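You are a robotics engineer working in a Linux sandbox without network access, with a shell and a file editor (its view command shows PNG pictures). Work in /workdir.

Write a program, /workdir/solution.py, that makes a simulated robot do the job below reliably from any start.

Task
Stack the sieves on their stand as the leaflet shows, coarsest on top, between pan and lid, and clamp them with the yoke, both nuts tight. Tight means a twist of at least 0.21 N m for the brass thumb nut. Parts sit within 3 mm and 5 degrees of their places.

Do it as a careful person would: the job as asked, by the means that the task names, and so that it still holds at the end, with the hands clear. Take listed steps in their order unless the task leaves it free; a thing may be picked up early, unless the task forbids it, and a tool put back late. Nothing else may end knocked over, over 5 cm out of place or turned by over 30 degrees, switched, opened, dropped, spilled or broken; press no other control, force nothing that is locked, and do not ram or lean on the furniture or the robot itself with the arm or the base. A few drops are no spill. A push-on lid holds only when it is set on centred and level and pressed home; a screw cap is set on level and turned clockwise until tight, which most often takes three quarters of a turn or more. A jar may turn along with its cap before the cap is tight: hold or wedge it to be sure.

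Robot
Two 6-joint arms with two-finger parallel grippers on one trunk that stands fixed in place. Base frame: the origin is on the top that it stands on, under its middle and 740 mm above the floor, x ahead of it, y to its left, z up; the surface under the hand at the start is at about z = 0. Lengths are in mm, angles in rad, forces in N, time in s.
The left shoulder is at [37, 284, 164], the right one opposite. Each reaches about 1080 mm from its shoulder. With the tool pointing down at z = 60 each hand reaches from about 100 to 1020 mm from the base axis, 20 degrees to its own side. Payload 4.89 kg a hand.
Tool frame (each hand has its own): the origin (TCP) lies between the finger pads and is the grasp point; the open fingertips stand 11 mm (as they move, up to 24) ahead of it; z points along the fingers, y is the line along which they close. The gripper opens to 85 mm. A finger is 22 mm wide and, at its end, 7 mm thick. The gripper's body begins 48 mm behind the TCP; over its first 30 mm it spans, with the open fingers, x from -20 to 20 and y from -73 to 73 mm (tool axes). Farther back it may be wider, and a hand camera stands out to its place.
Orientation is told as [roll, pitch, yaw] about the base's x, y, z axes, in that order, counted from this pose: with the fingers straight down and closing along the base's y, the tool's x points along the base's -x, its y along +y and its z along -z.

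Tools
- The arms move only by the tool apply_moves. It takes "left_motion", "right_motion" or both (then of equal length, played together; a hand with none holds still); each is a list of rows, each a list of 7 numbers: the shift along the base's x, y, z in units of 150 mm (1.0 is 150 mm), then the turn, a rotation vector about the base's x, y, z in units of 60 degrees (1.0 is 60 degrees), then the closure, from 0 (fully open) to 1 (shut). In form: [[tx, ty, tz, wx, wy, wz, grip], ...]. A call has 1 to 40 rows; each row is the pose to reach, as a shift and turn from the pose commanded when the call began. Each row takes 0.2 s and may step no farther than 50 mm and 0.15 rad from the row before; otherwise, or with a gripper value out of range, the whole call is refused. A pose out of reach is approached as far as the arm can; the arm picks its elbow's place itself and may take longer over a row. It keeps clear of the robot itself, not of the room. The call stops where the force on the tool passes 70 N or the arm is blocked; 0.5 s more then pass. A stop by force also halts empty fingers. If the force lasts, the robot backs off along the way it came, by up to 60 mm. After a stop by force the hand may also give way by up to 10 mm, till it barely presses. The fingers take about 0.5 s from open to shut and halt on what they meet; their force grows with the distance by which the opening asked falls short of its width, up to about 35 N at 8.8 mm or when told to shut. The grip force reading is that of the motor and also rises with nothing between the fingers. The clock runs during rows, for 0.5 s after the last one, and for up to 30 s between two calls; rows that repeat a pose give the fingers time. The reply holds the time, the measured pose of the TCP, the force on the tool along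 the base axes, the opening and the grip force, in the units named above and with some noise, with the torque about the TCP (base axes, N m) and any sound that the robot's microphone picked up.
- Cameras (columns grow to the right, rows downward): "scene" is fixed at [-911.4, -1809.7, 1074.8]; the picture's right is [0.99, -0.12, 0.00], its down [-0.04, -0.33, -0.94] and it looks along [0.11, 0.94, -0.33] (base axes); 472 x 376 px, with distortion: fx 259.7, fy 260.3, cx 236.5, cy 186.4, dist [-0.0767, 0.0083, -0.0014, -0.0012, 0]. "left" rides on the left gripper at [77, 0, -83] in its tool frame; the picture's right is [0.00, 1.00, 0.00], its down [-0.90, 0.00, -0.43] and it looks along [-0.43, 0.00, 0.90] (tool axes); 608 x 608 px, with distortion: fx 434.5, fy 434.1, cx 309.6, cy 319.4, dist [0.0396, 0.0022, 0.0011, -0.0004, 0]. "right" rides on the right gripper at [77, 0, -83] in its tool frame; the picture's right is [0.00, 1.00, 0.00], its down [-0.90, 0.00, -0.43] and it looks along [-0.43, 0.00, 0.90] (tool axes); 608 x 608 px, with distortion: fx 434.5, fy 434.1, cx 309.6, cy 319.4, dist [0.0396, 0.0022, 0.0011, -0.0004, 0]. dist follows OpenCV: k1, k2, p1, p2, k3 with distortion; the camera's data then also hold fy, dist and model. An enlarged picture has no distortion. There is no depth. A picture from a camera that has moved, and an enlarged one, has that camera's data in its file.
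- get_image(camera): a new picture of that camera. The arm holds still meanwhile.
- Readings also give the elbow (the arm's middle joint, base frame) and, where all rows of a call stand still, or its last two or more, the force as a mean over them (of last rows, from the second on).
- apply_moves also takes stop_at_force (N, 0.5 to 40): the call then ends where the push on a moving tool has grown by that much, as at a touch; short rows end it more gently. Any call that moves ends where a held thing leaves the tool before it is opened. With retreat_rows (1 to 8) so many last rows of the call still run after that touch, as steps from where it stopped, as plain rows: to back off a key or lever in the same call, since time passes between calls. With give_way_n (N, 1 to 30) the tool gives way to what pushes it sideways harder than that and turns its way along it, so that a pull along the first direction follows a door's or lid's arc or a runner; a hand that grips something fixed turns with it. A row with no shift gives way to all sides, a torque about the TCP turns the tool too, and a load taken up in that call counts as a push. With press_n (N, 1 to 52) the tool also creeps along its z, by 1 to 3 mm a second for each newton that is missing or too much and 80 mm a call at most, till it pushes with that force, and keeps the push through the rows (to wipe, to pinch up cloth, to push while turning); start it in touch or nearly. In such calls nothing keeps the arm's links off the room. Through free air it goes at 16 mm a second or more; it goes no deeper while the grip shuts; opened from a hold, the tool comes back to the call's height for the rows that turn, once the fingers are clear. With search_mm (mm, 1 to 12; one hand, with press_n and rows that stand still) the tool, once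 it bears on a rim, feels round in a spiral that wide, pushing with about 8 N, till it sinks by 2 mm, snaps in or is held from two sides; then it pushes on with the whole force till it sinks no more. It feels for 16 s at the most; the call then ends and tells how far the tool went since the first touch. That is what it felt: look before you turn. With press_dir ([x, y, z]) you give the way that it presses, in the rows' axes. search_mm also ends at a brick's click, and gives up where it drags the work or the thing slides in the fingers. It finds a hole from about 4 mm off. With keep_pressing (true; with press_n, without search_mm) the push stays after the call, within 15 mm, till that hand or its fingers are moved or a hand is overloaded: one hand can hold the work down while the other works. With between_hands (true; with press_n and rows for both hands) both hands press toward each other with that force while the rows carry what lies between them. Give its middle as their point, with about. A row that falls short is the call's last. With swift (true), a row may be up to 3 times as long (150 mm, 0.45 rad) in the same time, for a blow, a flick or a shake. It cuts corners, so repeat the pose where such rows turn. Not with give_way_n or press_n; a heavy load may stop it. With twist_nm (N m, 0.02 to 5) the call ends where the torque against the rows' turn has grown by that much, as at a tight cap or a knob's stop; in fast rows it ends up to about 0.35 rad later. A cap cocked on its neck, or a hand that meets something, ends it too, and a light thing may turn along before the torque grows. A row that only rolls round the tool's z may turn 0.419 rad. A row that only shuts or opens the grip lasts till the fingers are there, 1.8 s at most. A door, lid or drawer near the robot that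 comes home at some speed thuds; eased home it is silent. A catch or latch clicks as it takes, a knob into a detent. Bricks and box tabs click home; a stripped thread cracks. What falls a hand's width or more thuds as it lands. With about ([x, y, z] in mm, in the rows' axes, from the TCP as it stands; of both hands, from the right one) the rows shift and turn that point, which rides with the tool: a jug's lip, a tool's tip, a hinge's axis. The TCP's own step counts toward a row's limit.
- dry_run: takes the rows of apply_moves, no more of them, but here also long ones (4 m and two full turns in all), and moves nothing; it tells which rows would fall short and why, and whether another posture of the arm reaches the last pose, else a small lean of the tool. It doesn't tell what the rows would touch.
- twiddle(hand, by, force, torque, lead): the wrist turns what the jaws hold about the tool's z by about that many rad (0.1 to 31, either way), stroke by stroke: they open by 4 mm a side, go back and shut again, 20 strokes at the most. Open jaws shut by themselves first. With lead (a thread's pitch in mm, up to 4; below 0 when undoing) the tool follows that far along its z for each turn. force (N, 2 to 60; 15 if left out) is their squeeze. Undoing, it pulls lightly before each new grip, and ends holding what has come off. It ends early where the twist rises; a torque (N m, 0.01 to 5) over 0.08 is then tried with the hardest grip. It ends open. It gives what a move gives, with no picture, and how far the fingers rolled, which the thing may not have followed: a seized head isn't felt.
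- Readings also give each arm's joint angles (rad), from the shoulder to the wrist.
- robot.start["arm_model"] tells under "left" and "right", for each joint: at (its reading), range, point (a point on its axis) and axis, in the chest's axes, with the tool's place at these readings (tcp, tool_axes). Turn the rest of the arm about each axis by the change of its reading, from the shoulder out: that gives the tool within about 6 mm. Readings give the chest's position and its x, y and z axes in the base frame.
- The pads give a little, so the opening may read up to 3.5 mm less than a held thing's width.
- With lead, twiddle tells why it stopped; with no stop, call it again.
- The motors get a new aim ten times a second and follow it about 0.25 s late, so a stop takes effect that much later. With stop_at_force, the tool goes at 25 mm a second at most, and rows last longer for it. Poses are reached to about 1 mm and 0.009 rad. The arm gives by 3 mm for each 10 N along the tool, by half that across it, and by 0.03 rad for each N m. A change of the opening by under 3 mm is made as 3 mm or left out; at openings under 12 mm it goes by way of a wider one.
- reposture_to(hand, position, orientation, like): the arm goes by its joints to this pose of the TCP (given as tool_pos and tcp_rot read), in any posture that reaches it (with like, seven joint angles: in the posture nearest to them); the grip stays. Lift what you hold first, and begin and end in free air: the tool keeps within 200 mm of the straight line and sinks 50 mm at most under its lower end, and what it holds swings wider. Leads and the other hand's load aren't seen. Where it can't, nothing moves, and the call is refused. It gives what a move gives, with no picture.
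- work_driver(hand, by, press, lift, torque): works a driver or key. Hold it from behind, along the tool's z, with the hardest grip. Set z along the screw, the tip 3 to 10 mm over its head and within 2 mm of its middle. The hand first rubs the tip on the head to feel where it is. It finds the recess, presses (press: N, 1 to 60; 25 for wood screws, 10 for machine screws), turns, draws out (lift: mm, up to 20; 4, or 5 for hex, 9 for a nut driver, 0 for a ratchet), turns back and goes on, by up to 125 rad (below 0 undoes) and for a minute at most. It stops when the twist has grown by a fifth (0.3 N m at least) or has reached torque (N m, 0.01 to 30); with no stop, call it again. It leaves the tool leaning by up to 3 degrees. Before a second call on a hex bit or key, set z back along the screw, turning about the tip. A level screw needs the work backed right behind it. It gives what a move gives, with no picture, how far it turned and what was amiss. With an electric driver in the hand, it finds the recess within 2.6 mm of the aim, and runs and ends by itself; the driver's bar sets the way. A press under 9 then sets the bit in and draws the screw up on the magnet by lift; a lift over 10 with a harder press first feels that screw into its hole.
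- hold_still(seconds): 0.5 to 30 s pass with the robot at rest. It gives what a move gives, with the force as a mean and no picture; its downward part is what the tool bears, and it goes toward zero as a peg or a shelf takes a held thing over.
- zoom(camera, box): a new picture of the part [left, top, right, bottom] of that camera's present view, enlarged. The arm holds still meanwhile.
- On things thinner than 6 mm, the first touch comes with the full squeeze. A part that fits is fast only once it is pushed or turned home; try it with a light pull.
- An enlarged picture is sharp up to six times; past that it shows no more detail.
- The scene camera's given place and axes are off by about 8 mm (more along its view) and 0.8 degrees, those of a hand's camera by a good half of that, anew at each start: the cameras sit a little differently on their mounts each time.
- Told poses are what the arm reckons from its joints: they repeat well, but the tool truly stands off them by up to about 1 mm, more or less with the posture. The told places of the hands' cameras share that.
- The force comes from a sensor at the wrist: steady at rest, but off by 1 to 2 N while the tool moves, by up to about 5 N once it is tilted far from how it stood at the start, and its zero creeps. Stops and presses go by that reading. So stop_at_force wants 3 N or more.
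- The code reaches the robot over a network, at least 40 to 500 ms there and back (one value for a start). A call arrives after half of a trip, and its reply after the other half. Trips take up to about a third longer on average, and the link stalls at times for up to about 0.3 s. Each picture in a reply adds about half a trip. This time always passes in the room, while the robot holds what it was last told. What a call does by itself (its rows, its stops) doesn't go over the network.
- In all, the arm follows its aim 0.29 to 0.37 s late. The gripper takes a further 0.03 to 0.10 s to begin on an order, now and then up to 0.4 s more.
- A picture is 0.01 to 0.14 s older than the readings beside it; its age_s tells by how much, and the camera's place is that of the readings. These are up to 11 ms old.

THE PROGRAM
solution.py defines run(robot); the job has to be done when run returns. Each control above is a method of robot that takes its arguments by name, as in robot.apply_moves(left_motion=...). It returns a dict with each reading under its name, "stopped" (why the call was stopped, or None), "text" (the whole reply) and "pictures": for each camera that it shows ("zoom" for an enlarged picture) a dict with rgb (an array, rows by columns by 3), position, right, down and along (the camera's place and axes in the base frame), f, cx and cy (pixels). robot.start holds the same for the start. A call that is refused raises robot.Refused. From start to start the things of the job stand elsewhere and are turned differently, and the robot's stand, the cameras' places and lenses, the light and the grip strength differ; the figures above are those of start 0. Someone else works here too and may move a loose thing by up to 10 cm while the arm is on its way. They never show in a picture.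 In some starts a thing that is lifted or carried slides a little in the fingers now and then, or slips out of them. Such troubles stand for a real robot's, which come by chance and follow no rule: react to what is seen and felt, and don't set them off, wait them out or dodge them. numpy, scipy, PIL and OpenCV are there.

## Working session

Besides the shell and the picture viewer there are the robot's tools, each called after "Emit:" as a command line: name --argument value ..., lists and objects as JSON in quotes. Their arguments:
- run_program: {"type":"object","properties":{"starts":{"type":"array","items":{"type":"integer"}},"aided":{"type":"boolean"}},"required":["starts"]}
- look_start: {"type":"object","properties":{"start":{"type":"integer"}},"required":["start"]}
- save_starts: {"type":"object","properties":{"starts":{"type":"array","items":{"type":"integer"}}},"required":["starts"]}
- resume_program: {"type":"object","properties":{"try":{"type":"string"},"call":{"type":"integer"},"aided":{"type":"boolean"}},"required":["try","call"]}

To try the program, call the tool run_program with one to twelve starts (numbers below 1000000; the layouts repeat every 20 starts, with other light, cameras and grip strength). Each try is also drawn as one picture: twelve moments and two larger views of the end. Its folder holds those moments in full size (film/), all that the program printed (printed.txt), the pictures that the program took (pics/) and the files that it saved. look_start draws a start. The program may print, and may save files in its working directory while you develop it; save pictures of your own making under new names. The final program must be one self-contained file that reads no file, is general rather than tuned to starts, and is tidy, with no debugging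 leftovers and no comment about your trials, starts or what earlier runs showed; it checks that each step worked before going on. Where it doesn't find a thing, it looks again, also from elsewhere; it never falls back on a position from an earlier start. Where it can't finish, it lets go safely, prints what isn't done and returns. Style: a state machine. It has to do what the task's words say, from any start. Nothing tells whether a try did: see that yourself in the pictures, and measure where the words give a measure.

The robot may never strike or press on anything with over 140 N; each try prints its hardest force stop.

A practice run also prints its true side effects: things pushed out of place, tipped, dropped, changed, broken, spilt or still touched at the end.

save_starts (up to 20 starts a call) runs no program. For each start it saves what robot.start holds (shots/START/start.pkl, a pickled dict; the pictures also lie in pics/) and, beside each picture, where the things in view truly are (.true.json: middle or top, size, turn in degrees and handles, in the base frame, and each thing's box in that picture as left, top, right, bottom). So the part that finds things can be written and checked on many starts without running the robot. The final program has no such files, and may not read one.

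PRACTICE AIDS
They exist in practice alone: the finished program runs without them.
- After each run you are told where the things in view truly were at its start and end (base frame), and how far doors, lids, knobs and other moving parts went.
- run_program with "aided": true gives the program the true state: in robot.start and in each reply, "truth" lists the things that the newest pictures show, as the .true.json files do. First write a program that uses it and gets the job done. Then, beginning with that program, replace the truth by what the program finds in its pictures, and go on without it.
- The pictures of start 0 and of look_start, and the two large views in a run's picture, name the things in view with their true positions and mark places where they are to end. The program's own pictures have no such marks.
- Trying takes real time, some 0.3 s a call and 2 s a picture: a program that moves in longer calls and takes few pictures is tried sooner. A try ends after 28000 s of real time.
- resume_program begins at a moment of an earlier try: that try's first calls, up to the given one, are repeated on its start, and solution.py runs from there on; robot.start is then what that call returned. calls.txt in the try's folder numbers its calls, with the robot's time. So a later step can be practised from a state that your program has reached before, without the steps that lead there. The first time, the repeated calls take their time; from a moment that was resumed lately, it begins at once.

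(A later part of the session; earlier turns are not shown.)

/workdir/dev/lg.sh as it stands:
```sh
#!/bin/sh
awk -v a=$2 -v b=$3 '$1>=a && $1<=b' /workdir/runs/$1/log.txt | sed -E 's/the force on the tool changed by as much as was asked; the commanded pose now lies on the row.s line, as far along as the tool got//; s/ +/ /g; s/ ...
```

```bash
cd /workdir && sh dev/lg.sh 025_start125 135 225 | grep -E "sight_part|PRINT|SEAT"; sh dev/lg.sh 025_start125 425 431;  sh dev/lg.sh 025_start125 500 512; sh dev/lg.sh 025_start125 555 720 | grep -v "RECHECK\|sight_part"; cat dev/t21.py
```

```text
 140.3 #100 SEAT pan T [([305.0, -90.0, 42.0], -31.0, 2)] 
 143.5 #103 .sight_part pan near [305. -90. 23.] [314.8 -91.1 27.7] yaw -0.3 tilt 22.3
 143.5 #103 PRINT inspect: the pan sits 11.1 mm and 22 degrees off
 145.2 #107 .sight_part pan near [305. -90. 24.] [305. -90.3 24.6] yaw 0.0 tilt 0.0
 183.6 #134 SEAT pan T [([306.0, -89.0, 43.0], -33.0, 3)] 
 186.8 #137 .sight_part pan near [305. -90. 23.] [305.5 -89. 26.1] yaw 0.0 tilt 0.0
 186.8 #137 PRINT inspect: the pan sits 3.5 mm and 0 degrees off
 188.5 #141 .sight_part pan near [305. -89. 26.] None
 188.5 #142 .sight_part pan near [ 312. -130. 26.] None
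 188.5 #143 .sight_part pan near [ 283. -129. 26.] None
 188.5 #144 .sight_part pan near [281. -52. 26.] None
 188.5 #145 .sight_part pan near [305. -89. 25.] None
 188.5 #146 .sight_part pan near [258. 75. 25.] None
 188.5 #147 .sight_part pan near [303. 123. 25.] None
 188.5 #148 .sight_part pan near [306. -90. 19.] [305.3 -89.1 26.5] yaw 0.0 tilt 0.0
 427.4 #323 SEAT black sieve T [([303.0, -90.0, 176.0], -90.0, 0)] 
 430.0 #326 .sight_part black sieve near [306. -88. 158.] [302.9 -88. 159. ] yaw 0.0 tilt 0.0
 430.0 #326 .sight_label [302.9 -88. 159. ] yaw 180.0 tilt 0.0
 430.0 #326 INSPECT black sieve drift [0. 0. 0.] T [([303.0, -90.0, 176.0], -90.0, 0)] 
 430.0 #326 PRINT inspect: the black sieve sits 2.8 mm and 0 degrees off
 430.0 #326 RECOVER black sieve T [([303.0, -90.0, 176.0], -90.0, 0)] 
 501.2 #382 .sight_part black sieve near [305. -90. 158.] [303.8 -91.6 159.5] yaw 0.0 tilt 0.0
 501.2 #382 .sight_label [303.8 -91.6 159.5] yaw 178.0 tilt 0.0
 501.2 #382 INSPECT black sieve drift [-1. -1.23 0. ] T [([305.0, -91.0, 176.0], -92.0, 0)] 
 505.1 #386 .sight_part lid near [ 466. -438. 5.] [ 466.2 -437.9 5.3] yaw 0.0 tilt 0.0
 505.1 #386 FIND lid [ 466.2 -437.9 5.3] yaw 0.0 tilt 0.0 T [([467.0, -438.0, 23.0], -89.0, 0)] 
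 505.1 #386 RECHECK lid T [([467.0, -438.0, 23.0], -89.0, 0)] 
 505.1 #387 CHOOSE_GRIP lid right cost 4.6 pick 0 lean 0 spare None T [([467.0, -438.0, 23.0], -89.0, 0)] 
 509.9 #390 APPROACH lid [ 466.2 -437.9 5.3] yaw 0.0 tilt 0.0 T [([443.0, -405.0, 23.0], -90.0, 0)] 
 509.9 #390 PRINT approach: the lid isn't where it was
 558.9 #435 APPROACH yoke [ 238.6 -374.3 10.5] yaw 90.7 tilt 0.0 T [([239.0, -373.0, 17.0], -89.0, 0)] 
 563.6 #439 GRIP yoke held [0.8 0.4 1. ] [ 0.1 -0.1 -0.1] at [ 238.5 -374.8 10.5] yaw 90.6 tilt 0.0 w 36.0 T [([239.0, -373.0, 17.0], -89.0, 0)] 
 570.3 #443 .sight_held [-0.37 -0.15 -0.31] [-0. 0. 0.]
 572.0 #445 .sight_rod None
 572.0 #445 CARRY yoke held [0.4 0.2 0.7] [ 0.1 -0.1 -0.1] at [275. -90.3 237.1] yaw 89.8 tilt 0.4 w 36.0 T [([276.0, -89.0, 244.0], -90.0, 0)] 
 572.0 #445 PRINT carry: the stand doesn't show where it was
 582.6 #449 apply_moves {'stop_at_force': 5} stopped in row 18 (right hand): [239.5, -365.7, 36.5] F [0.7, 1.3, -0.1] w 36.0 []
 585.8 #451 RECOVER yoke T [([240.0, -373.0, 17.0], -89.0, 0)] 
 590.1 #455 FIND yoke [ 239.9 -373.1 10.3] yaw 90.8 tilt 0.0 T [([240.0, -373.0, 17.0], -89.0, 0)] 
 593.7 #458 .sight_base [ 1.61 -0.23 0. ] -0.01
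 595.2 #463 CHOOSE_GRIP yoke right cost 22.7 pick 0 lean 40 spare None T [([240.0, -373.0, 17.0], -89.0, 0)] 
 602.0 #466 APPROACH yoke [ 239.6 -374.8 10.3] yaw 90.9 tilt 0.0 T [([240.0, -373.0, 17.0], -89.0, 0)] 
 607.1 #470 GRIP yoke held [ 0.5 0.1 -0.5] [-0.1 0. -0.1] at [ 239.8 -374.9 10.3] yaw 90.8 tilt 0.0 w 36.0 T [([240.0, -373.0, 17.0], -89.0, 0)] 
 614.2 #474 .sight_held [-0.29 -0.25 -0.24] [ 0.1 -0. -0.1]
 616.0 #476 .sight_rod None
 616.0 #476 CARRY yoke held [ 0.2 -0.1 -0.8] [-0. 0. -0.2] at [275.1 -90.6 237.4] yaw 90.1 tilt 0.3 w 36.0 T [([275.0, -89.0, 244.0], -90.0, 0)] 
 616.0 #476 PRINT carry: the stand doesn't show where it was
 626.7 #480 apply_moves {'stop_at_force': 5} stopped in row 18 (right hand): [239.8, -368.0, 35.6] F [0.5, 0.6, -0.4] w 36.0 []
 630.0 #482 RECOVER yoke T [([240.0, -374.0, 17.0], -89.0, 0)] 
 634.2 #486 FIND yoke [ 240.2 -374. 10. ] yaw 90.9 tilt 0.0 T [([240.0, -374.0, 17.0], -89.0, 0)] 
 637.9 #489 .sight_base [ 1.62 -0.13 0. ] -0.05
 639.3 #496 CHOOSE_GRIP yoke right cost 32.6 pick 0 lean 40 spare None T [([240.0, -374.0, 17.0], -89.0, 0)] 
 646.4 #499 APPROACH yoke [ 239.7 -375.1 10.2] yaw 90.9 tilt 0.0 T [([240.0, -374.0, 17.0], -89.0, 0)] 
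 651.3 #503 GRIP yoke held [0.5 0.3 0.7] [ 0. -0.2 0.1] at [ 239.5 -375.7 10.2] yaw 90.8 tilt 0.0 w 36.0 T [([240.0, -374.0, 17.0], -89.0, 0)] 
 658.2 #507 .sight_held [-0.16 0.04 -0.13] [ 0. 0. -0.]
 659.9 #509 .sight_rod None
 659.9 #509 CARRY yoke held [0.3 0.3 0.6] [ 0. -0.2 0.1] at [275. -90.5 236.9] yaw 90.1 tilt 0.1 w 36.0 T [([275.0, -89.0, 244.0], -90.0, 0)] 
 661.2 #511 .sight_held [-0.03 -0.1 -0.03] [-0. -0. 0.]
 661.2 #511 AIM yoke held [0.5 0.2 0.7] [-0. -0.2 0.1] at [304.8 -90.7 237.1] yaw 89.9 tilt 0.2 w 36.0 off [0. 0. 0.] T [([305.0, -89.0, 244.0], -90.0, 0)] 
 664.4 #513 apply_moves {'stop_at_force': 6} stopped in row 7 (right hand): [305.3, -81.7, 249.9] F [0.8, 0.4, -0.7] w 36.0 []
 669.3 #514 apply_moves {'press_n': 8, 'press_dir': [0, 0, -1], 'search_mm': 4} stopped in row 1 (right hand): it sank and bears again, or is held from two sides; the commanded pose is now the measured one [305
 669.3 #514 SEAT yoke T [([305.0, -89.0, 209.0], -90.0, 0)] 
 669.3 #514 PRINT seat: the yoke doesn't go home
 679.9 #518 apply_moves {'stop_at_force': 5} stopped in row 18 (right hand): [240.3, -367.1, 36.4] F [0.8, 0.6, -1.1] w 36.0 []
 683.2 #520 RECOVER yoke T [([240.0, -374.0, 17.0], -89.0, 0)] 
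 687.4 #524 FIND yoke [ 240.4 -374.3 10.1] yaw 91.1 tilt 0.0 T [([240.0, -374.0, 17.0], -89.0, 0)] 
 690.9 #527 .sight_base [ 1.54 -0.06 0. ] -0.03
 692.3 #537 CHOOSE_GRIP yoke right cost 42.3 pick 0 lean 40 spare None T [([240.0, -374.0, 17.0], -89.0, 0)] 
 699.4 #540 APPROACH yoke [ 240.2 -375.7 10.3] yaw 91.1 tilt 0.0 T [([240.0, -374.0, 17.0], -89.0, 0)] 
 704.5 #544 GRIP yoke held [0.4 0.2 0.5] [-0.4 -0.2 -0.1] at [ 240.3 -376. 10.3] yaw 91.1 tilt 0.0 w 36.0 T [([240.0, -374.0, 17.0], -89.0, 0)] 
 711.4 #548 .sight_held [-0.25 -0.25 -0.21] [ 0. -0. -0.]
 713.1 #550 .sight_rod None
 713.1 #550 CARRY yoke held [ 0.1 -0.1 0.2] [-0.4 -0.2 -0.2] at [274.7 -89.3 237.4] yaw 89.8 tilt 0.3 w 36.0 T [([275.0, -88.0, 244.0], -90.0, 0)] 
 714.5 #552 .sight_held [-0.13 0.16 -0.11] [ 0. -0. -0.]
 714.5 #552 AIM yoke held [0.2 0.3 0.4] [-0.4 -0.2 -0.1] at [305.1 -91.5 236.9] yaw 89.7 tilt 0.2 w 36.0 off [0. 0. 0.] T [([306.0, -90.0, 244.0], -90.0, 0)] 
exec(open('/workdir/dev/cl.py').read())
ims=[]
for a in sys.argv[1:]:
    r,i=a.split(':'); i=int(i); R=Run(r); n=R.note(i); v=R.nview(i); part=make_parts()[n['done']]; tool=R.state(i,n['hand'])[0]
    im=rgb8(v.image); im[v.clear==0]//=2
    if n['state'] in('carry','aim'):
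        ex=tool@n['gripped']; h=sight_held(v,part,tool,n['gripped']); still,sh=fit_sideways(v,part,ex)
        print(a,'still',round(sh,2),np.round((still.p-ex.p)@tool.R,1),'res',h and np.round(h.p-n['gripped'].p,1))
        ps=[(ex,(0,255,0)),(h and tool@h,(255,0,255))]
    else:
        tp,_=tpose(R,i,part.name,part.height); p=sight_part(v,part,tp,12); ps=[(Pose(tp),(0,255,0)),(p,(255,0,255))]
        print(a,p and np.round(p.p-tp,1),p and fit_sideways(v,part,p)[1])
    for p,c in ps:
        if p:
            pts,ok=part.outline.edge(p.inverse()(v.camera.p))
            for u in v.project(p(pts[ok])): cv2.circle(im,tuple(np.round(u).astype(int).tolist()),1,c,-1)
    ims.append(im)
montage(ims,'/workdir/pics/m.png',3,608)
```

```bash
cd /workdir && ls && ls dev && wc -l src/*.py && cat dev/build.sh
```

```text
dev
pics
runs
shots
solution.py
src
start0
base.py
build.sh
cal.pkl
cl.py
e0r.npy
ev.py
geo.py
h.py
lg.sh
load.py
mont.py
show.py
sift.py
src_v1
src_v2
src_v3
src_v4
sub.py
sum.py
t1.py
t10.py
t11.py
t12.py
t13.py
t14.py
t15.py
t16.py
t17.py
t18.py
t19.py
t2.py
t20.py
t21.py
t22.py
t23.py
t24.py
t25.py
t3.py
t30.py
t31.py
t32.py
t33.py
t34.py
t35.py
t36.py
t37.py
t38.py
t39.py
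t4.py
t40.py
t41.py
t42.py
t43.py
t44.py
t45.py
t46.py
t5.py
t6.py
t7.py
t8.py
t9.py
tail.py
v0.py
x_drop.py
x_ease.py
x_seat.py
  109 src/a_geom.py
   85 src/b_view.py
  163 src/c_fit.py
  212 src/d_parts.py
  215 src/e_sight.py
  298 src/f_hand.py
  538 src/g_job.py
 1620 total
#!/bin/sh
cd /workdir; cat src/[a-z]_*.py > solution.py
[ "$1" = final ] || cat dev/tail.py $1 >> solution.py
python3 -c "import ast;ast.parse(open('solution.py').read())" && wc -l solution.py
```

```bash
cd /workdir && cat src/g_job.py
```

```text
# ---------------------------------------------------------------- the job

HOVER = 38.0            # height of the last look over the grip
TIGHT = 0.30            # N m asked of each nut, with a margin over the 0.21 that counts as tight
LEAFLET_FOOT = 215.0    # the leaflet leans back from about this far behind the stand
TRIES_PER_PART = 10
MOST_SETBACKS = 50
SEAT_TRIALS = [(0, 0), (1.5, 0), (-1.5, 0), (0, 1.5), (0, -1.5), (2, 2), (-2, 2), (-2, -2), (2, -2), (0, 0)]


class GiveUp(Exception):
    """The job can't be finished."""


class Job:
    """A state machine: each state is a method that does one step, checks it, and returns the next state."""

    def __init__(self, robot):
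        self.robot = robot
        self.hands = [Hand(robot, "right"), Hand(robot, "left")]
        self.hand = self.hands[0]       # the hand at work
        self.parts = make_parts()
        self.done = 0                   # how many parts are in their places
        self.tight = False
        self.spots = []                 # flat places where parts have stood
        self.plan = None
        self.source = None              # where the part was taken from
        self.held = None                # the part's pose in the tool's frame, as last seen
        self.gripped = None             # the same when it was gripped
        self.trim = np.zeros(3)         # correction of the aim for the present part

    def run(self):
        state, setbacks = self.survey, 0
        while state:
            try:
                state = state()
            except (Setback, self.robot.Refused) as trouble:
                print(f"{state.__name__}: {trouble}")
                setbacks += 1
                if state == self.finish:
                    break
                state = self.recover if setbacks < MOST_SETBACKS else self.finish
            except GiveUp as trouble:
                print(trouble)
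                state = self.finish
        missing = [part.name for part in self.waiting] + ["tightening the nuts"] * (not self.tight)
        print("Not done: " + ", ".join(missing) if missing else "The stack is built and clamped.")

    # ---- what is known

    @property
    def part(self):
        return self.parts[self.done]

    @property
    def placed(self):
        return self.parts[:self.done]

    @property
    def waiting(self):
        return self.parts[self.done:]

    @property
    def neighbours(self):
        """The waiting parts other than the present one whose places are known."""
        return [part for part in self.waiting[1:] if part.pose]

    def use(self, hand):
        for other in self.hands:
            if other is not hand:
                other.park()
        self.hand = hand
        return hand

    def hands_for(self, point):
        """Both hands, the one on point's side of the stand first."""
        return self.hands if point[1] < self.hand.stand.p[1] + 60 else self.hands[::-1]

    def stack_top(self):
        """The height of the highest flat face on the stand."""
        return max([BASE_TOP] + [part.seat.p[2] + part.top for part in self.placed if not part.on_thread])

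    def obstacles(self, hand):
        """Points on everything but the present part that the hand could run into."""
        rods = [ring_points(4, z, 4) + rod for rod in RODS for z in np.arange(ROD_TOP, BASE_TOP, -8)]
        base = grid([0, 0, BASE_TOP], BASE_SIZE / 2 + 1, 10)
        built = [part.seat(part.hull()) for part in self.placed]
        return np.vstack([hand.stand(np.vstack(rods + [base] + built))]
                         + [part.pose(part.hull()) for part in self.neighbours])

    def leaflet(self):
        """Points that fence off the leaflet."""
        wall = [[LEAFLET_FOOT + 0.2 * z, y, z] for y in range(-400, 401, 20) for z in range(0, 281, 20)]
        return self.hand.stand.p + wall

    def stand_is_there(self, view):
        known = self.hand.stand
        for part in self.placed:
            view.hide((known @ part.seat)(part.hull()))
        seen = sight_base(view, known, 0)
        return seen and apart(seen.p, known.p) < 2.5 and angle_between(seen, known) < rad(1)

    def spot(self, view, part, centre, reach):
        """The part within reach of centre and at about its height, made sure of in an enlarged picture; or None."""
        places, stand = grid(centre, reach, part.grain), self.hand.stand.p
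        rays = np.linspace(places, view.camera.p, 25)
        behind_stack = ((apart(rays, stand) < RIM) & (rays[..., 2] < self.stack_top() - 14)).any(0)
        places = places[~behind_stack & (places[:, 0] < stand[0] + LEAFLET_FOOT + 10)]
        for rough in sorted(islice(likely_poses(view, part, places), 4), key=lambda pose: apart(pose.p, centre)):
            pose = sight_part(self.hand.close_up(part, rough.p), part, rough.p, 16)
            afloat = pose and pose.tilt > TIPPED and pose.p[2] > 60 and apart(pose.p, stand) > RIM
            if pose and not afloat:
                return pose
        return None

    # ---- getting to know the place

    def survey(self):
        """Looks for the stand, with either hand and from several places."""
        for hand in self.hands:
            hand.move(raised(hand.pose, 420))
        for x, y in ((290, 240), (330, 20), (260, -100), (420, 100), (420, -100)):
            for hand in self.hands[::-1]:
                self.use(hand).travel(upright([x, y * hand.side, 420], 0))
                stand = sight_stand(hand.look())
                if stand:
                    for each in self.hands:
                        each.stand, each.mount, each.calibrated = stand, np.zeros(6), False
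                    return self.calibrate
        raise GiveUp("The stand is nowhere to be seen.")

    def calibrate(self):
        """Finds how a camera sits on its hand: it looks straight down both rods, turned differently each time."""
        hand = self.use(next(hand for hand in self.hands[::-1] if not hand.calibrated))
        near, far = sorted(RODS + ROD_TOP * UP, key=lambda tip: -hand.side * hand.stand(tip)[1])
        sightings = []
        for tip, yaw, height in ((near, 0, 290), (near, -90, 265), (far, 0, 290), (far, 90, 265)):
            hand.travel(hand.camera_over(hand.stand(tip), hand.stand.yaw + np.pi + rad(yaw) * hand.side, height))
            view = hand.look()
            ring, share = fit(view, RING, home_in(view, RING, hand.stand, 30, 3), [5, 5, 10, 0, 0, 0], 2)
            if share < 0.5:
                raise Setback("the stand's ring isn't where it was")
            sightings.append((view.told, view.camera.inverse()(ring(RING_TOP * UP)), RING_TOP * UP, 0.7))
            hand.mount, hand.stand, miss = solve_mount(sightings, hand.stand)
            view = hand.zoom(hand.stand(tip), 20)
            seen = sight_rod(view, ROD_ON_BASE, hand.stand(tip), 16)
            if seen is not None:
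                sightings.append((view.told, view.camera.inverse()(seen), tip, 0.0))
                hand.mount, hand.stand, miss = solve_mount(sightings, hand.stand)
        if len(sightings) < 7 or miss > 1.5:
            raise Setback(f"the {hand.name} camera's views of the stand disagree")
        hand.calibrated = True
        return self.take_stock

    def take_stock(self):
        """Notes the parts that lie on this hand's side."""
        hand = self.hand
        hand.travel(upright(hand.stand.p + [-15, 240 * hand.side, 400], 0))
        view = hand.look()
        for part in self.waiting:
            part.pose = part.pose or self.spot(view, part, hand.stand.p + [40, 300 * hand.side, part.rest], (200, 260))
            if part.pose and isinstance(part, Nut):
                view.hide(part.pose(part.hull()))
        self.spots = [part.pose.p for part in self.parts if part.pose and isinstance(part, Dish)]
        return self.next_part if all(hand.calibrated for hand in self.hands) else self.calibrate

    # ---- one part after the other

    def next_part(self):
        if not self.waiting:
            return self.tighten
        self.part.tries += 1
        if self.part.tries > TRIES_PER_PART:
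            raise GiveUp(f"The {self.part.name} won't go into its place.")
        return self.run_down if self.part.on_thread else self.find

    def find(self):
        """Looks for the part where it was last seen, then all over the table."""
        part, stand = self.part, self.hand.stand.p
        last = [part.pose.p] if part.pose else []
        sweep = [stand + [x, y, 0] for x in (20, 160, -110) for y in (0, 170, -170, 340, -340, 500, -500)]
        glimpse = None
        for place in last + sorted(sweep, key=lambda p: apart(p, (last + [stand])[0])):
            pose = self.look_for(part, place)
            if pose and apart(pose.p, place) > 45:
                glimpse, pose = pose, self.look_for(part, pose.p)
            if pose:
                break
        part.pose = pose or glimpse
        if not part.pose:
            raise GiveUp(f"The {part.name} is nowhere to be seen.")
        return self.recheck

    def look_for(self, part, place):
        """Looks down at place for the part, on the table, on other parts and on the stand."""
        hand = self.use(self.hands_for(place)[0])
        if not hand.face(place, np.pi, part.look_from):
            return None
        view = hand.look()
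        for nut in self.placed:
            if nut.on_thread:
                view.hide(nut.pose(nut.hull()))
        below = place * [1, 1, 0]
        for centre, reach in ((below + max(place[2], part.rest) * UP, 40), (below + part.rest * UP, 220),
                              (below + 25 * UP, 220), (hand.stand.p + (self.stack_top() - 4) * UP, 100)):
            pose = self.spot(view, part, centre, reach)
            if pose:
                view.hide(pose(part.hull()))
                self.note_neighbours(view, pose)
                return pose
        return None

    def note_neighbours(self, view, pose):
        """Follows the parts near pose, in case they were moved."""
        for part in self.neighbours:
            if apart(part.pose.p, pose.p) < 250 and view.within(part.pose.p):
                seen, share = fit_sideways(view, part, part.pose)
                if share < 0.6 * part.agreement or apart(seen.p, part.pose.p) > 4:
                    mistaken = isinstance(part, Nut) and apart(part.pose.p, pose.p) < 20
                    part.pose = self.spot(view, part, part.pose.p, 110) or (None if mistaken else part.pose)

    def recheck(self):
        """After a setback, makes sure of the stand's place and that the top of the stack still sits right."""
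        if self.part.tries > 1:
            self.follow_stand()
            clear = apart(self.part.pose.p, self.hand.stand.p) > 125
            flaw = clear and self.placed and not self.placed[-1].on_thread and self.flaw(self.placed[-1], 1.0)
            if flaw:
                self.done -= 1
                raise Setback(flaw)
        return self.read_label if self.part.labelled else self.choose_grip

    def follow_stand(self):
        """Looks at the stand; if it was moved, notes its new place."""
        hand = self.hand
        for side in (0, 0.8, -0.8):
            if hand.face(hand.stand.p, hand.stand.yaw + side, 130):
                view = hand.look()
                if self.stand_is_there(view):
                    return
                rough = home_in(view, BASE, hand.stand, 120, 6).p
                stand = sight_base(view, Pose.level(rough, best_yaw(view, BASE, rough)), 20)
                if stand and apart(stand.p, hand.stand.p) > 4:
                    change = stand @ hand.stand.inverse()
                    for each in self.hands:
                        each.stand = change @ each.stand
                    return

    def read_label(self):
        """Goes round the sieve till a label shows; of its two, which are opposite, the nearer is to face the front."""
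        part = self.part
        hand = self.use(self.hands_for(part.pose.p)[0])
        for side in rad([180, 135, -135, 90, -90, 0]):
            if hand.face(part.pose.p, side, 140):
                view = hand.close_up(part, part.pose.p)
                pose = sight_part(view, part, part.pose.p, 12)
                if pose is None and side == np.pi:
                    raise Setback(f"the {part.name} has gone from where it stood")
                turned = pose and sight_label(view, pose)
                if turned:
                    part.pose = turned @ Pose.level([0, 0, 0], np.pi * (turned.R[:, 0] @ hand.stand.R[:, 0] < 0))
                    return self.choose_grip
        print(f"The label of the {part.name} doesn't show.")
        return self.choose_grip

    def choose_grip(self):
        """Picks the best way to the part's seat that is in reach; failing that, one to a spot on a tray."""
        part = self.part
        for choice in self.choices():
            for plan in sorted(choice, key=lambda plan: plan.cost)[:20]:
                pick = part.pose @ plan.pick @ plan.grip
                place = (plan.spare or plan.hand.stand @ part.seat) @ plan.place @ plan.grip
                over_pick, over_place = raised(pick, SAFE_HEIGHT), raised(place, SAFE_HEIGHT)
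                if plan.hand.can_reach(over_pick, pick.shifted(-2 * UP), over_pick, over_place, place):
                    self.plan = plan
                    part.grips_tried.append(pick)
                    return self.approach
        raise Setback(f"no grip on the {part.name} is in reach")

    def choices(self):
        """Sets of plans for the part, the preferred ones first."""
        part, leaflet = self.part, self.leaflet()
        hands = self.hands_for(part.pose.p)
        spots = [part.pose.p] * bool(part.labelled and part.pose.p[2] < part.rest + 3)
        spots = list(filter(self.is_free, spots + sorted(self.spots, key=lambda p: apart(p, part.pose.p))))[:3]
        if part.tipped:
            for hand in hands:
                yield turning_plans(hand, part, spots, self.obstacles(hand), leaflet)
            return
        for hand in hands:
            yield plans(hand, part, None, self.obstacles(hand), leaflet)
        for spot in spots:
            spare = Pose.level(spot, self.hand.stand.yaw + part.seat.yaw)
            yield plans(hands[0], part, spare, self.obstacles(hands[0]), leaflet)

    def is_free(self, spot):
        room = min(self.part.radius, RIM) + 8
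        return all(apart(part.pose(part.hull()), spot).min() > room for part in self.neighbours)

    def approach(self):
        """Hovers over the grip and looks once more."""
        part, plan = self.part, self.plan
        hand = self.use(plan.hand)
        hand.opening = part.opening
        hand.travel((part.pose @ plan.pick @ plan.grip).shifted(HOVER * UP))
        pose = sight_again(hand.look(), part)
        if not pose:
            raise Setback(f"the {part.name} isn't where it was")
        part.pose = pose
        self.source = pose @ plan.pick
        return self.grip

    def grip(self):
        part, hand = self.part, self.hand
        goal = self.source @ self.plan.grip
        hand.settle(goal.shifted((HOVER - 8) * UP), 0.7)
        hand.lower(goal.p[2], 8, step=5)
        if hand.pose.p[2] > goal.p[2] + 3.5:
            raise Setback(f"the fingers didn't get down to the {part.name}")
        hand.set_opening(0)
        if not self.holds():
            raise Setback(f"the fingers closed to {hand.width} mm, not on the {part.name}")
        pose = self.source
        if not part.tipped:
            pose, share = fit_sideways(hand.look(), part, pose)
            if share < 0.5 * part.agreement:
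                raise Setback(f"the {part.name} doesn't show between the fingers")
        self.gripped = self.held = hand.pose.inverse() @ pose
        return self.set_aside if self.plan.spare else self.carry

    def holds(self):
        return self.hand.opening == 0 and abs(self.hand.width - self.part.width) < 2.5

    def check_hold(self, view):
        """Measures how the part has slid since it was gripped; too much is a setback."""
        seen = self.holds() and sight_held(view, self.part, self.hand.pose, self.gripped)
        if not seen:
            raise Setback(f"the {self.part.name} has slipped from its grip")
        self.held = seen
        if angle_between(seen, self.gripped) > rad(12) or np.linalg.norm(seen.p - self.gripped.p) > 9:
            raise Setback(f"the {self.part.name} has slid too far in the fingers")

    def landing(self, above=0.0):
        """The tool's pose with the part set into its place, or that far above it."""
        seat = self.hand.stand @ self.part.seat @ self.plan.place
        return seat.shifted(self.trim + (self.part.thread + above) * UP) @ self.held.inverse()

    def carry(self):
        """Brings the part over the stand and makes sure that the stand is still there."""
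        part, hand = self.part, self.hand
        self.trim = self.placed[-1].drift / 2 if self.placed and not part.on_rods else np.zeros(3)
        hand.move(hand.pose.shifted(30 * UP), 10)
        hand.travel(raised(self.landing(), SAFE_HEIGHT), 30)
        view = hand.look()
        self.check_hold(view)
        view.hide((hand.pose @ self.held)(part.hull()))
        there = self.trim_to_rod() if part.on_rods else self.stand_is_there(view)
        if not there and part.tries < 3:
            raise Setback("the stand doesn't show where it was")
        return self.aim

    def trim_to_rod(self):
        """Corrects the aim by a close look at the rod's tip; tells whether it showed."""
        part, hand = self.part, self.hand
        above = self.landing(part.entry + 12)
        eye = hand.camera(above).p
        tips = hand.stand(RODS + ROD_TOP * UP)
        if isinstance(part, Yoke):
            tip, aside = tips[apart(tips, eye).argmin()], 30 * hand.stand.R[:, 0]
        else:
            tip = tips[apart(tips, above.p).argmin()]
            aside = (tip - eye) * [1, 1, 0]
        hand.move(above.shifted(aside), 20)
        seen = sight_rod(hand.zoom(tip, 14), ROD_TIP, tip, 3)
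        if seen is not None:
            self.trim = seen - tip
        return seen is not None

    def aim(self):
        """Brings the part to just over its seat and looks once more how it is held."""
        self.hand.move(self.landing(self.part.entry + 12), 20)
        self.check_hold(self.hand.look())
        return self.seat

    def seat(self):
        """Lowers the part till it bears; if it has caught on an edge, tries a little to each side.

        It is home where it bears at the height of its seat, or well under the edge that it caught on.
        """
        part, hand = self.part, self.hand
        bottom, edge = self.landing().p[2], 4.0
        for x, y in SEAT_TRIALS[:1] if part.on_rods else SEAT_TRIALS:
            hand.settle(self.landing(part.entry + edge + 2).shifted([x, y, 0]), 0.35 if part.on_rods else 0.5)
            if not hand.lower(bottom - 7, 6 if part.on_rods else 4, step=2):
                raise Setback(f"nothing bears the {part.name}")
            if part.on_rods and hand.pose.p[2] > bottom + 3.3:
                hand.feel_in()
            elif isinstance(part, Pan) and hand.pose.p[2] > bottom + 1.5:
                hand.ease_in()
            if not self.holds():
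                raise Setback(f"the {part.name} has slipped from its grip")
            height = hand.pose.p[2] - bottom
            if part.thread and height < -5:
                raise Setback(f"the {part.name} doesn't catch on its thread")
            if height < max(3.3, min(edge - 4.5, 8)):
                self.let_go()
                return self.run_down if isinstance(part, Nut) else self.inspect
            edge = max(edge, height)
        raise Setback(f"the {part.name} doesn't go home")

    def let_go(self):
        self.part.pose = self.hand.pose @ self.held @ self.plan.pick.inverse()
        self.held = None
        self.hand.set_opening(self.part.opening)
        if not self.part.on_rods:
            self.hand.rise()

    def inspect(self):
        """Looks whether the part sits right; if not, it is taken up again."""
        flaw = self.flaw(self.part, 0.75 if self.part.tries < 4 else 1.0)
        if flaw:
            raise Setback(flaw)
        self.done += 1
        return self.next_part

    def flaw(self, part, leeway):
        """What is wrong with the way the part sits, given this share of 3 mm and 5 degrees; None if nothing is."""
        hand = self.hand
        due = hand.stand @ part.seat
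        hand.rise()
        for side in (0, 0.5, -0.5):
            if hand.face(due.p, hand.stand.yaw + side, 130 if part.labelled else 60):
                view = hand.close_up(part, due.p)
                pose = sight_part(view, part, due.p, 12)
                if pose:
                    break
        else:
            return f"the {part.name} doesn't show in its place"
        turned = part.labelled and sight_label(view, pose)
        if part.labelled and not turned and leeway < 1:
            return f"the label of the {part.name} doesn't face the front"
        angle = max(pose.tilt, angle_between(turned, due) if turned else 0)
        if apart(pose.p, due.p) > 3 * leeway or abs(pose.p[2] - due.p[2]) > 3 or angle > rad(5) * leeway:
            distance = np.linalg.norm(pose.p - due.p)
            return f"the {part.name} sits {distance:.1f} mm and {np.degrees(angle):.0f} degrees off"
        part.drift = (pose.p - due.p) * [1, 1, 0]
        return None

    def set_aside(self):
        """Sets the part down on a flat spot, to be taken anew."""
        self.hand.move(self.hand.pose.shifted(45 * UP), 10)
        if not self.bring_down(self.plan.spare @ self.plan.place):
            raise Setback(f"something is in the way of the {self.part.name}")
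        self.let_go()
        return self.next_part

    def bring_down(self, pose):
        """Lowers the held part toward pose till it bears; tells whether it got there."""
        hand = self.hand
        goal = pose @ self.held.inverse()
        if apart(goal.p, hand.pose.p) > 5 or angle_between(goal, hand.pose) > 0.1:
            hand.travel(goal.shifted(45 * UP), 30)
        elif hand.pose.p[2] > goal.p[2] + 45:
            hand.move(goal.shifted(45 * UP), 30)
        hand.lower(goal.p[2] - 10, 5)
        return hand.pose.p[2] < goal.p[2] + 12

    def empty_hand(self):
        if self.held and self.holds():
            self.bring_down(self.source)
            self.let_go()
        self.held = None
        if self.hand.opening == 0:
            self.hand.set_opening(min(self.hand.width + 16, WIDE_OPEN))
        self.hand.rise()

    def recover(self):
        """Puts back whatever is in the hand and starts on the part afresh."""
        self.empty_hand()
        return self.next_part if all(hand.calibrated for hand in self.hands) else self.survey

    # ---- the nuts

    def over_nut(self, nut):
        """Puts the open fingers round a nut on its rod; returns how high it is over its seat, or None if not seen."""
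        hand = self.hand
        goal = Pose(nut.pose.p) @ next(nut.grips())[0]
        goal = upright(goal.p - 2.5 * UP, hand.bearing(goal)[0])
        hand.opening = nut.opening
        if apart(hand.pose.p, goal.p) > 15 or hand.pose.p[2] > goal.p[2] + 30:
            hand.travel(goal.shifted(25 * UP))
        hand.settle(goal, 0.5)
        return sight_nut_height(hand.look(), nut, np.r_[nut.pose.p[:2], nut.seat.p[2]])

    def run_down(self):
        """Runs the nut down to just above the yoke, so that neither nut tips it."""
        nut, hand = self.part, self.hand
        height = self.over_nut(nut)
        if not nut.on_thread:
            if height is None or height > nut.thread + 4:
                raise Setback(f"the {nut.name} doesn't show on its thread")
            nut.on_thread, height = True, nut.thread
        left = 2 * np.pi * ((height or 0) - 0.7) / THREAD_PITCH
        while left > 0.5:
            rolled, snug = hand.screw(min(left, 16), 0.08)
            left = 0 if snug else left - max(rolled, 1)
        nut.pose.p[2] = nut.seat.p[2]
        height = self.over_nut(nut)
        if height is not None and height > 3:
            nut.pose.p[2] += height
            raise Setback(f"the {nut.name} is still {height:.1f} mm up its rod")
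        self.done += 1
        return self.next_part

    def tighten(self):
        """Takes the nuts in turn, first snug, then tight; the last round shows that both hold the torque."""
        first, second = self.parts[-2:]
        for nut, torque in ((second, 0.1), (first, 0.2), (second, TIGHT), (first, TIGHT), (second, TIGHT)):
            height = self.over_nut(nut)
            if height is not None and height > 4:
                raise GiveUp(f"The {nut.name} doesn't come down on the yoke.")
            if not any(self.hand.screw(12, min(torque, most))[1] for most in (TIGHT, TIGHT, 0.24)):
                raise GiveUp(f"The {nut.name} doesn't get tight.")
        self.tight = True
        return self.finish

    def finish(self):
        """Lets go of everything and takes the hands away."""
        self.empty_hand()
        for hand in self.hands:
            hand.park()
        return None


def run(robot):
    Job(robot).run()
```

```bash
cd /workdir && cat src/a_geom.py src/b_view.py src/c_fit.py
```

```text
"""Stacks the pan, the sieves and the lid on the sieve stand and clamps them with the yoke and its two nuts.

Lengths are in mm and angles in rad. A part's own frame has its origin in the middle of its underside, z up;
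x points at a sieve's label, along the yoke, and out of the stand's front.
"""
from dataclasses import dataclass
from itertools import islice, product
from operator import itemgetter

import cv2
import numpy as np
from scipy.ndimage import gaussian_filter1d
from scipy.optimize import least_squares
from scipy.spatial.distance import cdist
from scipy.spatial.transform import Rotation

rad = np.radians
UP = np.array([0.0, 0.0, 1.0])


# ---------------------------------------------------------------- geometry

def turn(vector):
    return cv2.Rodrigues(np.asarray(vector, float))[0]


def rotvec(matrix):
    return Rotation.from_matrix(matrix).as_rotvec()


def wrap(angle):
    return (angle + np.pi) % (2 * np.pi) - np.pi


def heading(angle):
    return np.array([np.cos(angle), np.sin(angle), 0.0])


def apart(a, b):
    """The distance between points as seen from above."""
    return np.linalg.norm((a - b)[..., :2], axis=-1)


def ring_points(radius, z, count=24):
    return np.array([radius * heading(a) + z * UP for a in np.linspace(0, 2 * np.pi, count, endpoint=False)])


class Pose:
    """A place p and axes R (as columns)."""

    def __init__(self, p=(0, 0, 0), R=None):
        self.p = np.array(p, float)
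        self.R = np.eye(3) if R is None else R

    @staticmethod
    def level(p, yaw=0.0):
        return Pose(p, turn(yaw * UP))

    def __matmul__(self, other):
        return Pose(self(other.p), self.R @ other.R)

    def __call__(self, points):
        return np.asarray(points) @ self.R.T + self.p

    def inverse(self):
        return Pose(-self.p @ self.R, self.R.T)

    def shifted(self, by):
        return Pose(self.p + by, self.R)

    def nudged(self, step):
        """Shifted by step[:3] and turned about its origin by step[3:], both along its own axes."""
        return self @ Pose(step[:3], turn(step[3:]))

    @property
    def yaw(self):
        return np.arctan2(self.R[1, 0] - self.R[0, 1], self.R[0, 0] + self.R[1, 1])

    @property
    def tilt(self):
        return np.arccos(np.clip(self.R[2, 2], -1, 1))


def angle_between(a, b):
    """How far one pose is turned from the other."""
    return np.arccos(np.clip((np.trace(a.R.T @ b.R) - 1) / 2, -1, 1))


FINGERS_DOWN = np.diag([-1.0, 1.0, -1.0])


def fingertip(width):
    """How far the fingertips stand ahead of the TCP at this opening."""
    return 11 + 57.15 * (np.sqrt(1 - (width / 114.3 - 0.1028) ** 2) - 0.767)


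def finger_boxes(width):
    """Boxes (low corner, high corner; tool frame) round both fingers and their links."""
    tip, half = fingertip(width), width / 2
    one = [((-11, half, tip - 10), (11, half + 8, tip)),
           ((-11, half, tip - 40), (11, half + 16, tip - 10)),
           ((-20, half, tip - 72), (20, half + 24, tip - 38)),
           ((-20, half, -78), (20, min(half + 62, 75), tip - 52))]
    other = [((lo[0], -hi[1], lo[2]), (hi[0], -lo[1], hi[2])) for lo, hi in one]
    return np.array(one + other, float)


def corners(box):
    return np.array([[x, y, z] for x in box[:, 0] for y in box[:, 1] for z in box[:, 2]])


# ---------------------------------------------------------------- pictures

class View:
    """One picture of a hand camera: undistorted, white-balanced, and with the camera's mount error allowed for."""

    def __init__(self, picture, tool, width, mount):
        self.focal = picture["f"]
        self.lens = np.array([[self.focal, 0, picture["cx"]],
                              [0, picture.get("fy", self.focal), picture["cy"]],
                              [0, 0, 1]])
        rgb = picture["rgb"].astype(np.float32) + 1
        light = rgb.mean(2, keepdims=True)
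        self.image = rgb / (np.median((rgb / light)[::4, ::4].reshape(-1, 3), 0) * np.median(light))
        self.clear = np.zeros(rgb.shape[:2], np.uint8)
        self.clear[4:-4, 4:-4] = 1
        if "dist" in picture:
            maps = cv2.initUndistortRectifyMap(self.lens, np.array(picture["dist"], float), None, self.lens,
                                               self.clear.shape[::-1], cv2.CV_32FC1)
            self.image = cv2.remap(self.image, *maps, cv2.INTER_CUBIC, borderMode=cv2.BORDER_REPLICATE)
            self.clear &= cv2.remap(self.clear, *maps, cv2.INTER_NEAREST)
        u, _, vt = np.linalg.svd(np.array([picture["right"], picture["down"], picture["along"]], float).T)
        self.told = Pose(picture["position"], u @ vt)
        self.camera = self.told.nudged(mount)
        self.filtered = {}
        for box in finger_boxes(width):
            self.hide(tool(corners(box)))

    def project(self, points):
        matrix = self.camera.R @ self.lens.T
        rays = points.reshape(-1, 3) @ matrix - self.camera.p @ matrix
        return (rays[:, :2] / np.maximum(rays[:, 2:], 5.0)).reshape(points.shape[:-1] + (2,))

    def within(self, points):
        """Which of these points fall inside the picture."""
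        pixels = self.project(points)
        return ((pixels > 0) & (pixels < self.clear.shape[::-1])).all(-1)

    def hide(self, points):
        """Leaves what lies behind the convex hull of these points out of all measurements."""
        hull = cv2.convexHull(np.clip(self.project(points), -20000, 20000).astype(np.int32))
        cv2.fillConvexPoly(self.clear, hull, 0)
        cv2.polylines(self.clear, [hull], True, 0, 8)
        self.filtered = {}

    def mesh(self, radius):
        """How much the picture looks like a mesh with openings of up to this radius in pixels, from 0 to 1."""
        def morph(image, kind, size):
            return cv2.morphologyEx(image, kind, cv2.getStructuringElement(cv2.MORPH_ELLIPSE, (2 * size + 1,) * 2))

        grey = cv2.GaussianBlur(np.log(np.maximum(self.image.mean(2), 0.02)), (0, 0), max(0.5, radius / 8))
        wires = morph(grey, cv2.MORPH_CLOSE, radius)
        ripple = morph(wires - morph(grey, cv2.MORPH_OPEN, radius), cv2.MORPH_OPEN, 2 * radius)
        return np.minimum(ripple / 0.15, 1)

    def colours(self, points, blur=0.7, gap=0):
        """The colours at these points (grey of middle brightness is 1, 1, 1); NaN where they can't be seen.

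        With a gap (mm), the red channel tells instead where there is a mesh with openings that wide.
        """
        radius = gap and max(1, round(gap / 2 / self.pixel_size(points.reshape(-1, 3)[0])))
        if (blur, radius) not in self.filtered:
            image = np.dstack([self.mesh(radius), self.image[..., 1:]]) if gap else self.image
            image = cv2.GaussianBlur(image, (0, 0), blur)
            image[self.clear == 0] = np.nan
            self.filtered[blur, radius] = image
        count = points.size // 3
        pixels = np.zeros((count // 1024 + 1, 1024, 2), np.float32)
        pixels.reshape(-1, 2)[:count] = self.project(points.reshape(-1, 3))
        values = cv2.remap(self.filtered[blur, radius], pixels, None, cv2.INTER_LINEAR, borderMode=cv2.BORDER_REPLICATE)
        return values.reshape(-1, 3)[:count].reshape(points.shape)

    def shade(self, points, blur=0.7):
        """Hue (degrees), saturation and brightness of what is seen at these points; NaN if most are hidden."""
        colours = self.colours(points, blur)
        colours = colours[np.isfinite(colours[:, 0])]
        if len(colours) < len(points) / 3:
            return np.nan, np.nan, np.nan
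        colour = np.median(colours, 0)
        across = colour @ np.exp(1j * rad([0, 120, 240])) / 1.5
        return np.degrees(np.angle(across)), abs(across) / colour.mean(), colour.mean()

    def pixel_size(self, point):
        return np.linalg.norm(point - self.camera.p) / self.focal


# ---------------------------------------------------------------- outlines and their fit to pictures

class Outline:
    """Samples of a thing's upright walls. A wall that faces the camera is bounded by its foot, any other by its top.

    A top or foot of NaN is no edge; a foot of None is the top again. tint weighs red, green and blue so that the sum
    rises from the background to the thing, and reverse tells how much an edge of the opposite sense still counts.
    gap is the width of the openings in a mesh that the outline borders on (see View.colours).
    """

    def __init__(self, rows):
        self.rows = rows
        self.xy, self.normal, self.top, self.foot = rows[:, :2], rows[:, 2:5], rows[:, 5], rows[:, 6]
        self.tint, self.reverse, self.gap = rows[:, 7:10], rows[:, 10], rows[:, 11].max()

    def __add__(self, other):
        return Outline(np.vstack([self.rows, other.rows]))

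    @staticmethod
    def walls(xy, normal, top, foot, tint, reverse=0.0, gap=0.0):
        rest = [0, top, top if foot is None else foot, *tint, reverse, gap]
        return Outline(np.hstack([xy, normal, np.tile(rest, (len(xy), 1))]))

    @staticmethod
    def circle(radius, *edge, at=(0, 0), count=72, **kind):
        """A negative radius makes a bore."""
        out = ring_points(1, 0, count)[:, :2]
        return Outline.walls(at + abs(radius) * out, np.sign(radius) * out, *edge, **kind)

    @staticmethod
    def rectangle(size, *edge):
        xy, normal = [], []
        for out in np.array([[1, 0], [-1, 0], [0, 1], [0, -1]]):
            side = np.abs(out[::-1])
            length = side @ size - 8
            for along in np.linspace(-length / 2, length / 2, int(length / 4) + 2):
                xy.append(out * size / 2 + along * side)
                normal.append(out)
        return Outline.walls(np.array(xy), np.array(normal), *edge)

    def edge(self, eye):
        """The boundary as seen from eye, and which samples have one; in the thing's frame, for one eye or many."""
        facing = eye[..., :2] @ self.normal[:, :2].T > (self.xy * self.normal[:, :2]).sum(1)
        z = np.where(facing, self.foot, self.top)
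        points = np.concatenate([np.broadcast_to(self.xy, z.shape + (2,)), np.nan_to_num(z)[..., None]], -1)
        return points, np.isfinite(z)


def scan(view, outline, R, places, step):
    """How well the outline, turned by R, agrees with the picture at each of these places (1 at best)."""
    scores = []
    out = outline.normal @ R.T * step * 0.7
    pixel = view.pixel_size(places.mean(0))
    filters = max(0.7, round(0.7 * step / pixel) / 2), outline.gap
    for chunk in np.array_split(places, len(places) // 500 + 1):
        points, valid = outline.edge((view.camera.p - chunk) @ R)
        points = (points.reshape(-1, 3) @ R.T).reshape(points.shape) + chunk[:, None]
        inside, outside = view.colours(points - out, *filters), view.colours(points + out, *filters)
        rise = np.einsum("pnc,nc->pn", inside - outside, outline.tint)
        seen = valid & np.isfinite(rise)
        vote = np.tanh(np.nan_to_num(rise) / 2)
        vote = np.where(vote < 0, vote * (0.5 - 2 * outline.reverse), vote) * seen
        scores.append(vote.sum(1) / np.maximum(seen.sum(1), 0.45 * valid.sum(1) + 1))
    return np.concatenate(scores)


def grid(centre, reach, step):
    xs, ys = (np.arange(-(r // step), r // step + 1) * step for r in np.broadcast_to(reach, 2))
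    return centre + np.stack(np.meshgrid(xs, ys, [0.0]), -1).reshape(-1, 3)


def best_places(view, outline, places, step, count):
    """The best few of these places for a round outline, each well apart from the others."""
    places = places[view.within(places)]
    if len(places):
        scores = scan(view, Outline(outline.rows[::3]), np.eye(3), places, step)
        for _ in range(count):
            if scores.max() > 0.15:
                best = places[scores.argmax()]
                yield best
                scores[np.linalg.norm(places - best, axis=1) < 6 * step] = 0


def best_yaw(view, outline, place):
    yaws = rad(np.arange(90, 270, 4))
    return max(yaws, key=lambda yaw: scan(view, outline, turn(yaw * UP), place[None], 5)[0])


def match_edges(view, outline, pose, reach):
    """Looks for the edge within reach of each sample.

    Returns the samples (thing's frame), the pixels found for them, the edge's normals in the picture,
    and how many samples were in sight.
    """
    points, valid = outline.edge(pose.inverse()(view.camera.p))
    pixel = view.pixel_size(pose(points.mean(0)))
    step = max(pixel / 3, reach / 20)
    offsets = np.arange(-round(reach / step) - 5, round(reach / step) + 6) * step
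    along = np.cross(UP, outline.normal)
    lines = points + offsets[:, None, None] * outline.normal
    colours = np.mean([view.colours(pose(lines + k * pixel * along), gap=outline.gap) for k in (-1, 0, 1)], 0)
    rise = ((colours[:-4] - colours[4:]) * outline.tint).sum(-1)
    rise = np.maximum(rise, -outline.reverse * rise)
    offsets = offsets[2:-2]
    seen = valid & np.isfinite(rise[len(rise) // 2])
    rise = gaussian_filter1d(rise, 1.0, axis=0, radius=2)
    peaks = (rise[1:-1] >= rise[:-2]) & (rise[1:-1] > rise[2:]) & (rise[1:-1] > 0.3)
    merit = np.where(peaks, rise[1:-1], 0) * np.exp(-0.5 * (offsets[1:-1, None] / reach) ** 2)
    found = np.flatnonzero(seen & (merit.max(0) > 0))
    best = merit.argmax(0)[found] + 1
    before, peak, after = (rise[best + k, found] for k in (-1, 0, 1))
    offset = offsets[best] + step * 0.5 * (before - after) / np.minimum(before - 2 * peak + after, -1e-9)
    hits = points[found] + offset[:, None] * outline.normal[found]
    pixels = view.project(pose(hits))
    tangent = view.project(pose(hits + 0.2 * along[found])) - pixels
    normals = np.stack([tangent[:, 1], -tangent[:, 0]], 1) / np.linalg.norm(tangent, axis=1)[:, None]
    return points[found], pixels, normals, seen.sum()


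def fit(view, outline, pose, slack, reach, pivot=None):
    """Pulls the outline onto the picture's edges.

    slack is how far the pose may well be off along and about the axes of pivot (its own, if none is given).
    Returns the pose and the share of the samples in sight that lie on an edge.
    """
    pivot = pivot or pose
    spread = np.diag(slack)[:, np.flatnonzero(slack)]
    unit = np.eye(spread.shape[1])
    pixel = view.pixel_size(pose.p)

    def posed(x):
        return pivot.nudged(spread @ x) @ pivot.inverse() @ pose

    x = np.zeros(len(unit))
    for now in np.maximum([reach, reach / 2, reach / 4, 0], 1.5 * pixel):
        points, pixels, normals, in_sight = match_edges(view, outline, posed(x), now)
        if len(points) < 8:
            return pose, 0.0
        errors, *moved = (((view.project(posed(at)(points)) - pixels) * normals).sum(1)
                          for at in (x, *(x + 0.01 * unit)))
        slopes = (np.array(moved) - errors).T / 0.01
        step = np.zeros(len(unit))
        for _ in range(6):
            weighted = slopes.T / (1 + ((errors + slopes @ step) * pixel / (0.35 * now)) ** 2)
            step = -np.linalg.solve(weighted @ slopes + unit, weighted @ errors + x)
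        x = x + step
    agreeing = (np.abs(errors + slopes @ step) < 0.6 + (0.15 + 0.05 * outline.gap) / pixel).sum()
    return posed(x), agreeing / max(in_sight, 0.3 * np.isfinite(outline.rows[:, 5:7]).mean(1).sum())


def best_of(view, outline, R, places, step):
    """The best score at any of these places, and that pose."""
    scores = scan(view, outline, R, places, step)
    return scores.max(), Pose(places[scores.argmax()], R)


def home_in(view, outline, pose, reach, step):
    """The pose shifted sideways, by up to reach, to where the outline agrees best with the picture."""
    for reach, step in ((reach, step), (1.7 * step, step / 3)):
        _, pose = best_of(view, outline, pose.R, grid(pose.p, reach, step), step)
    return pose
```

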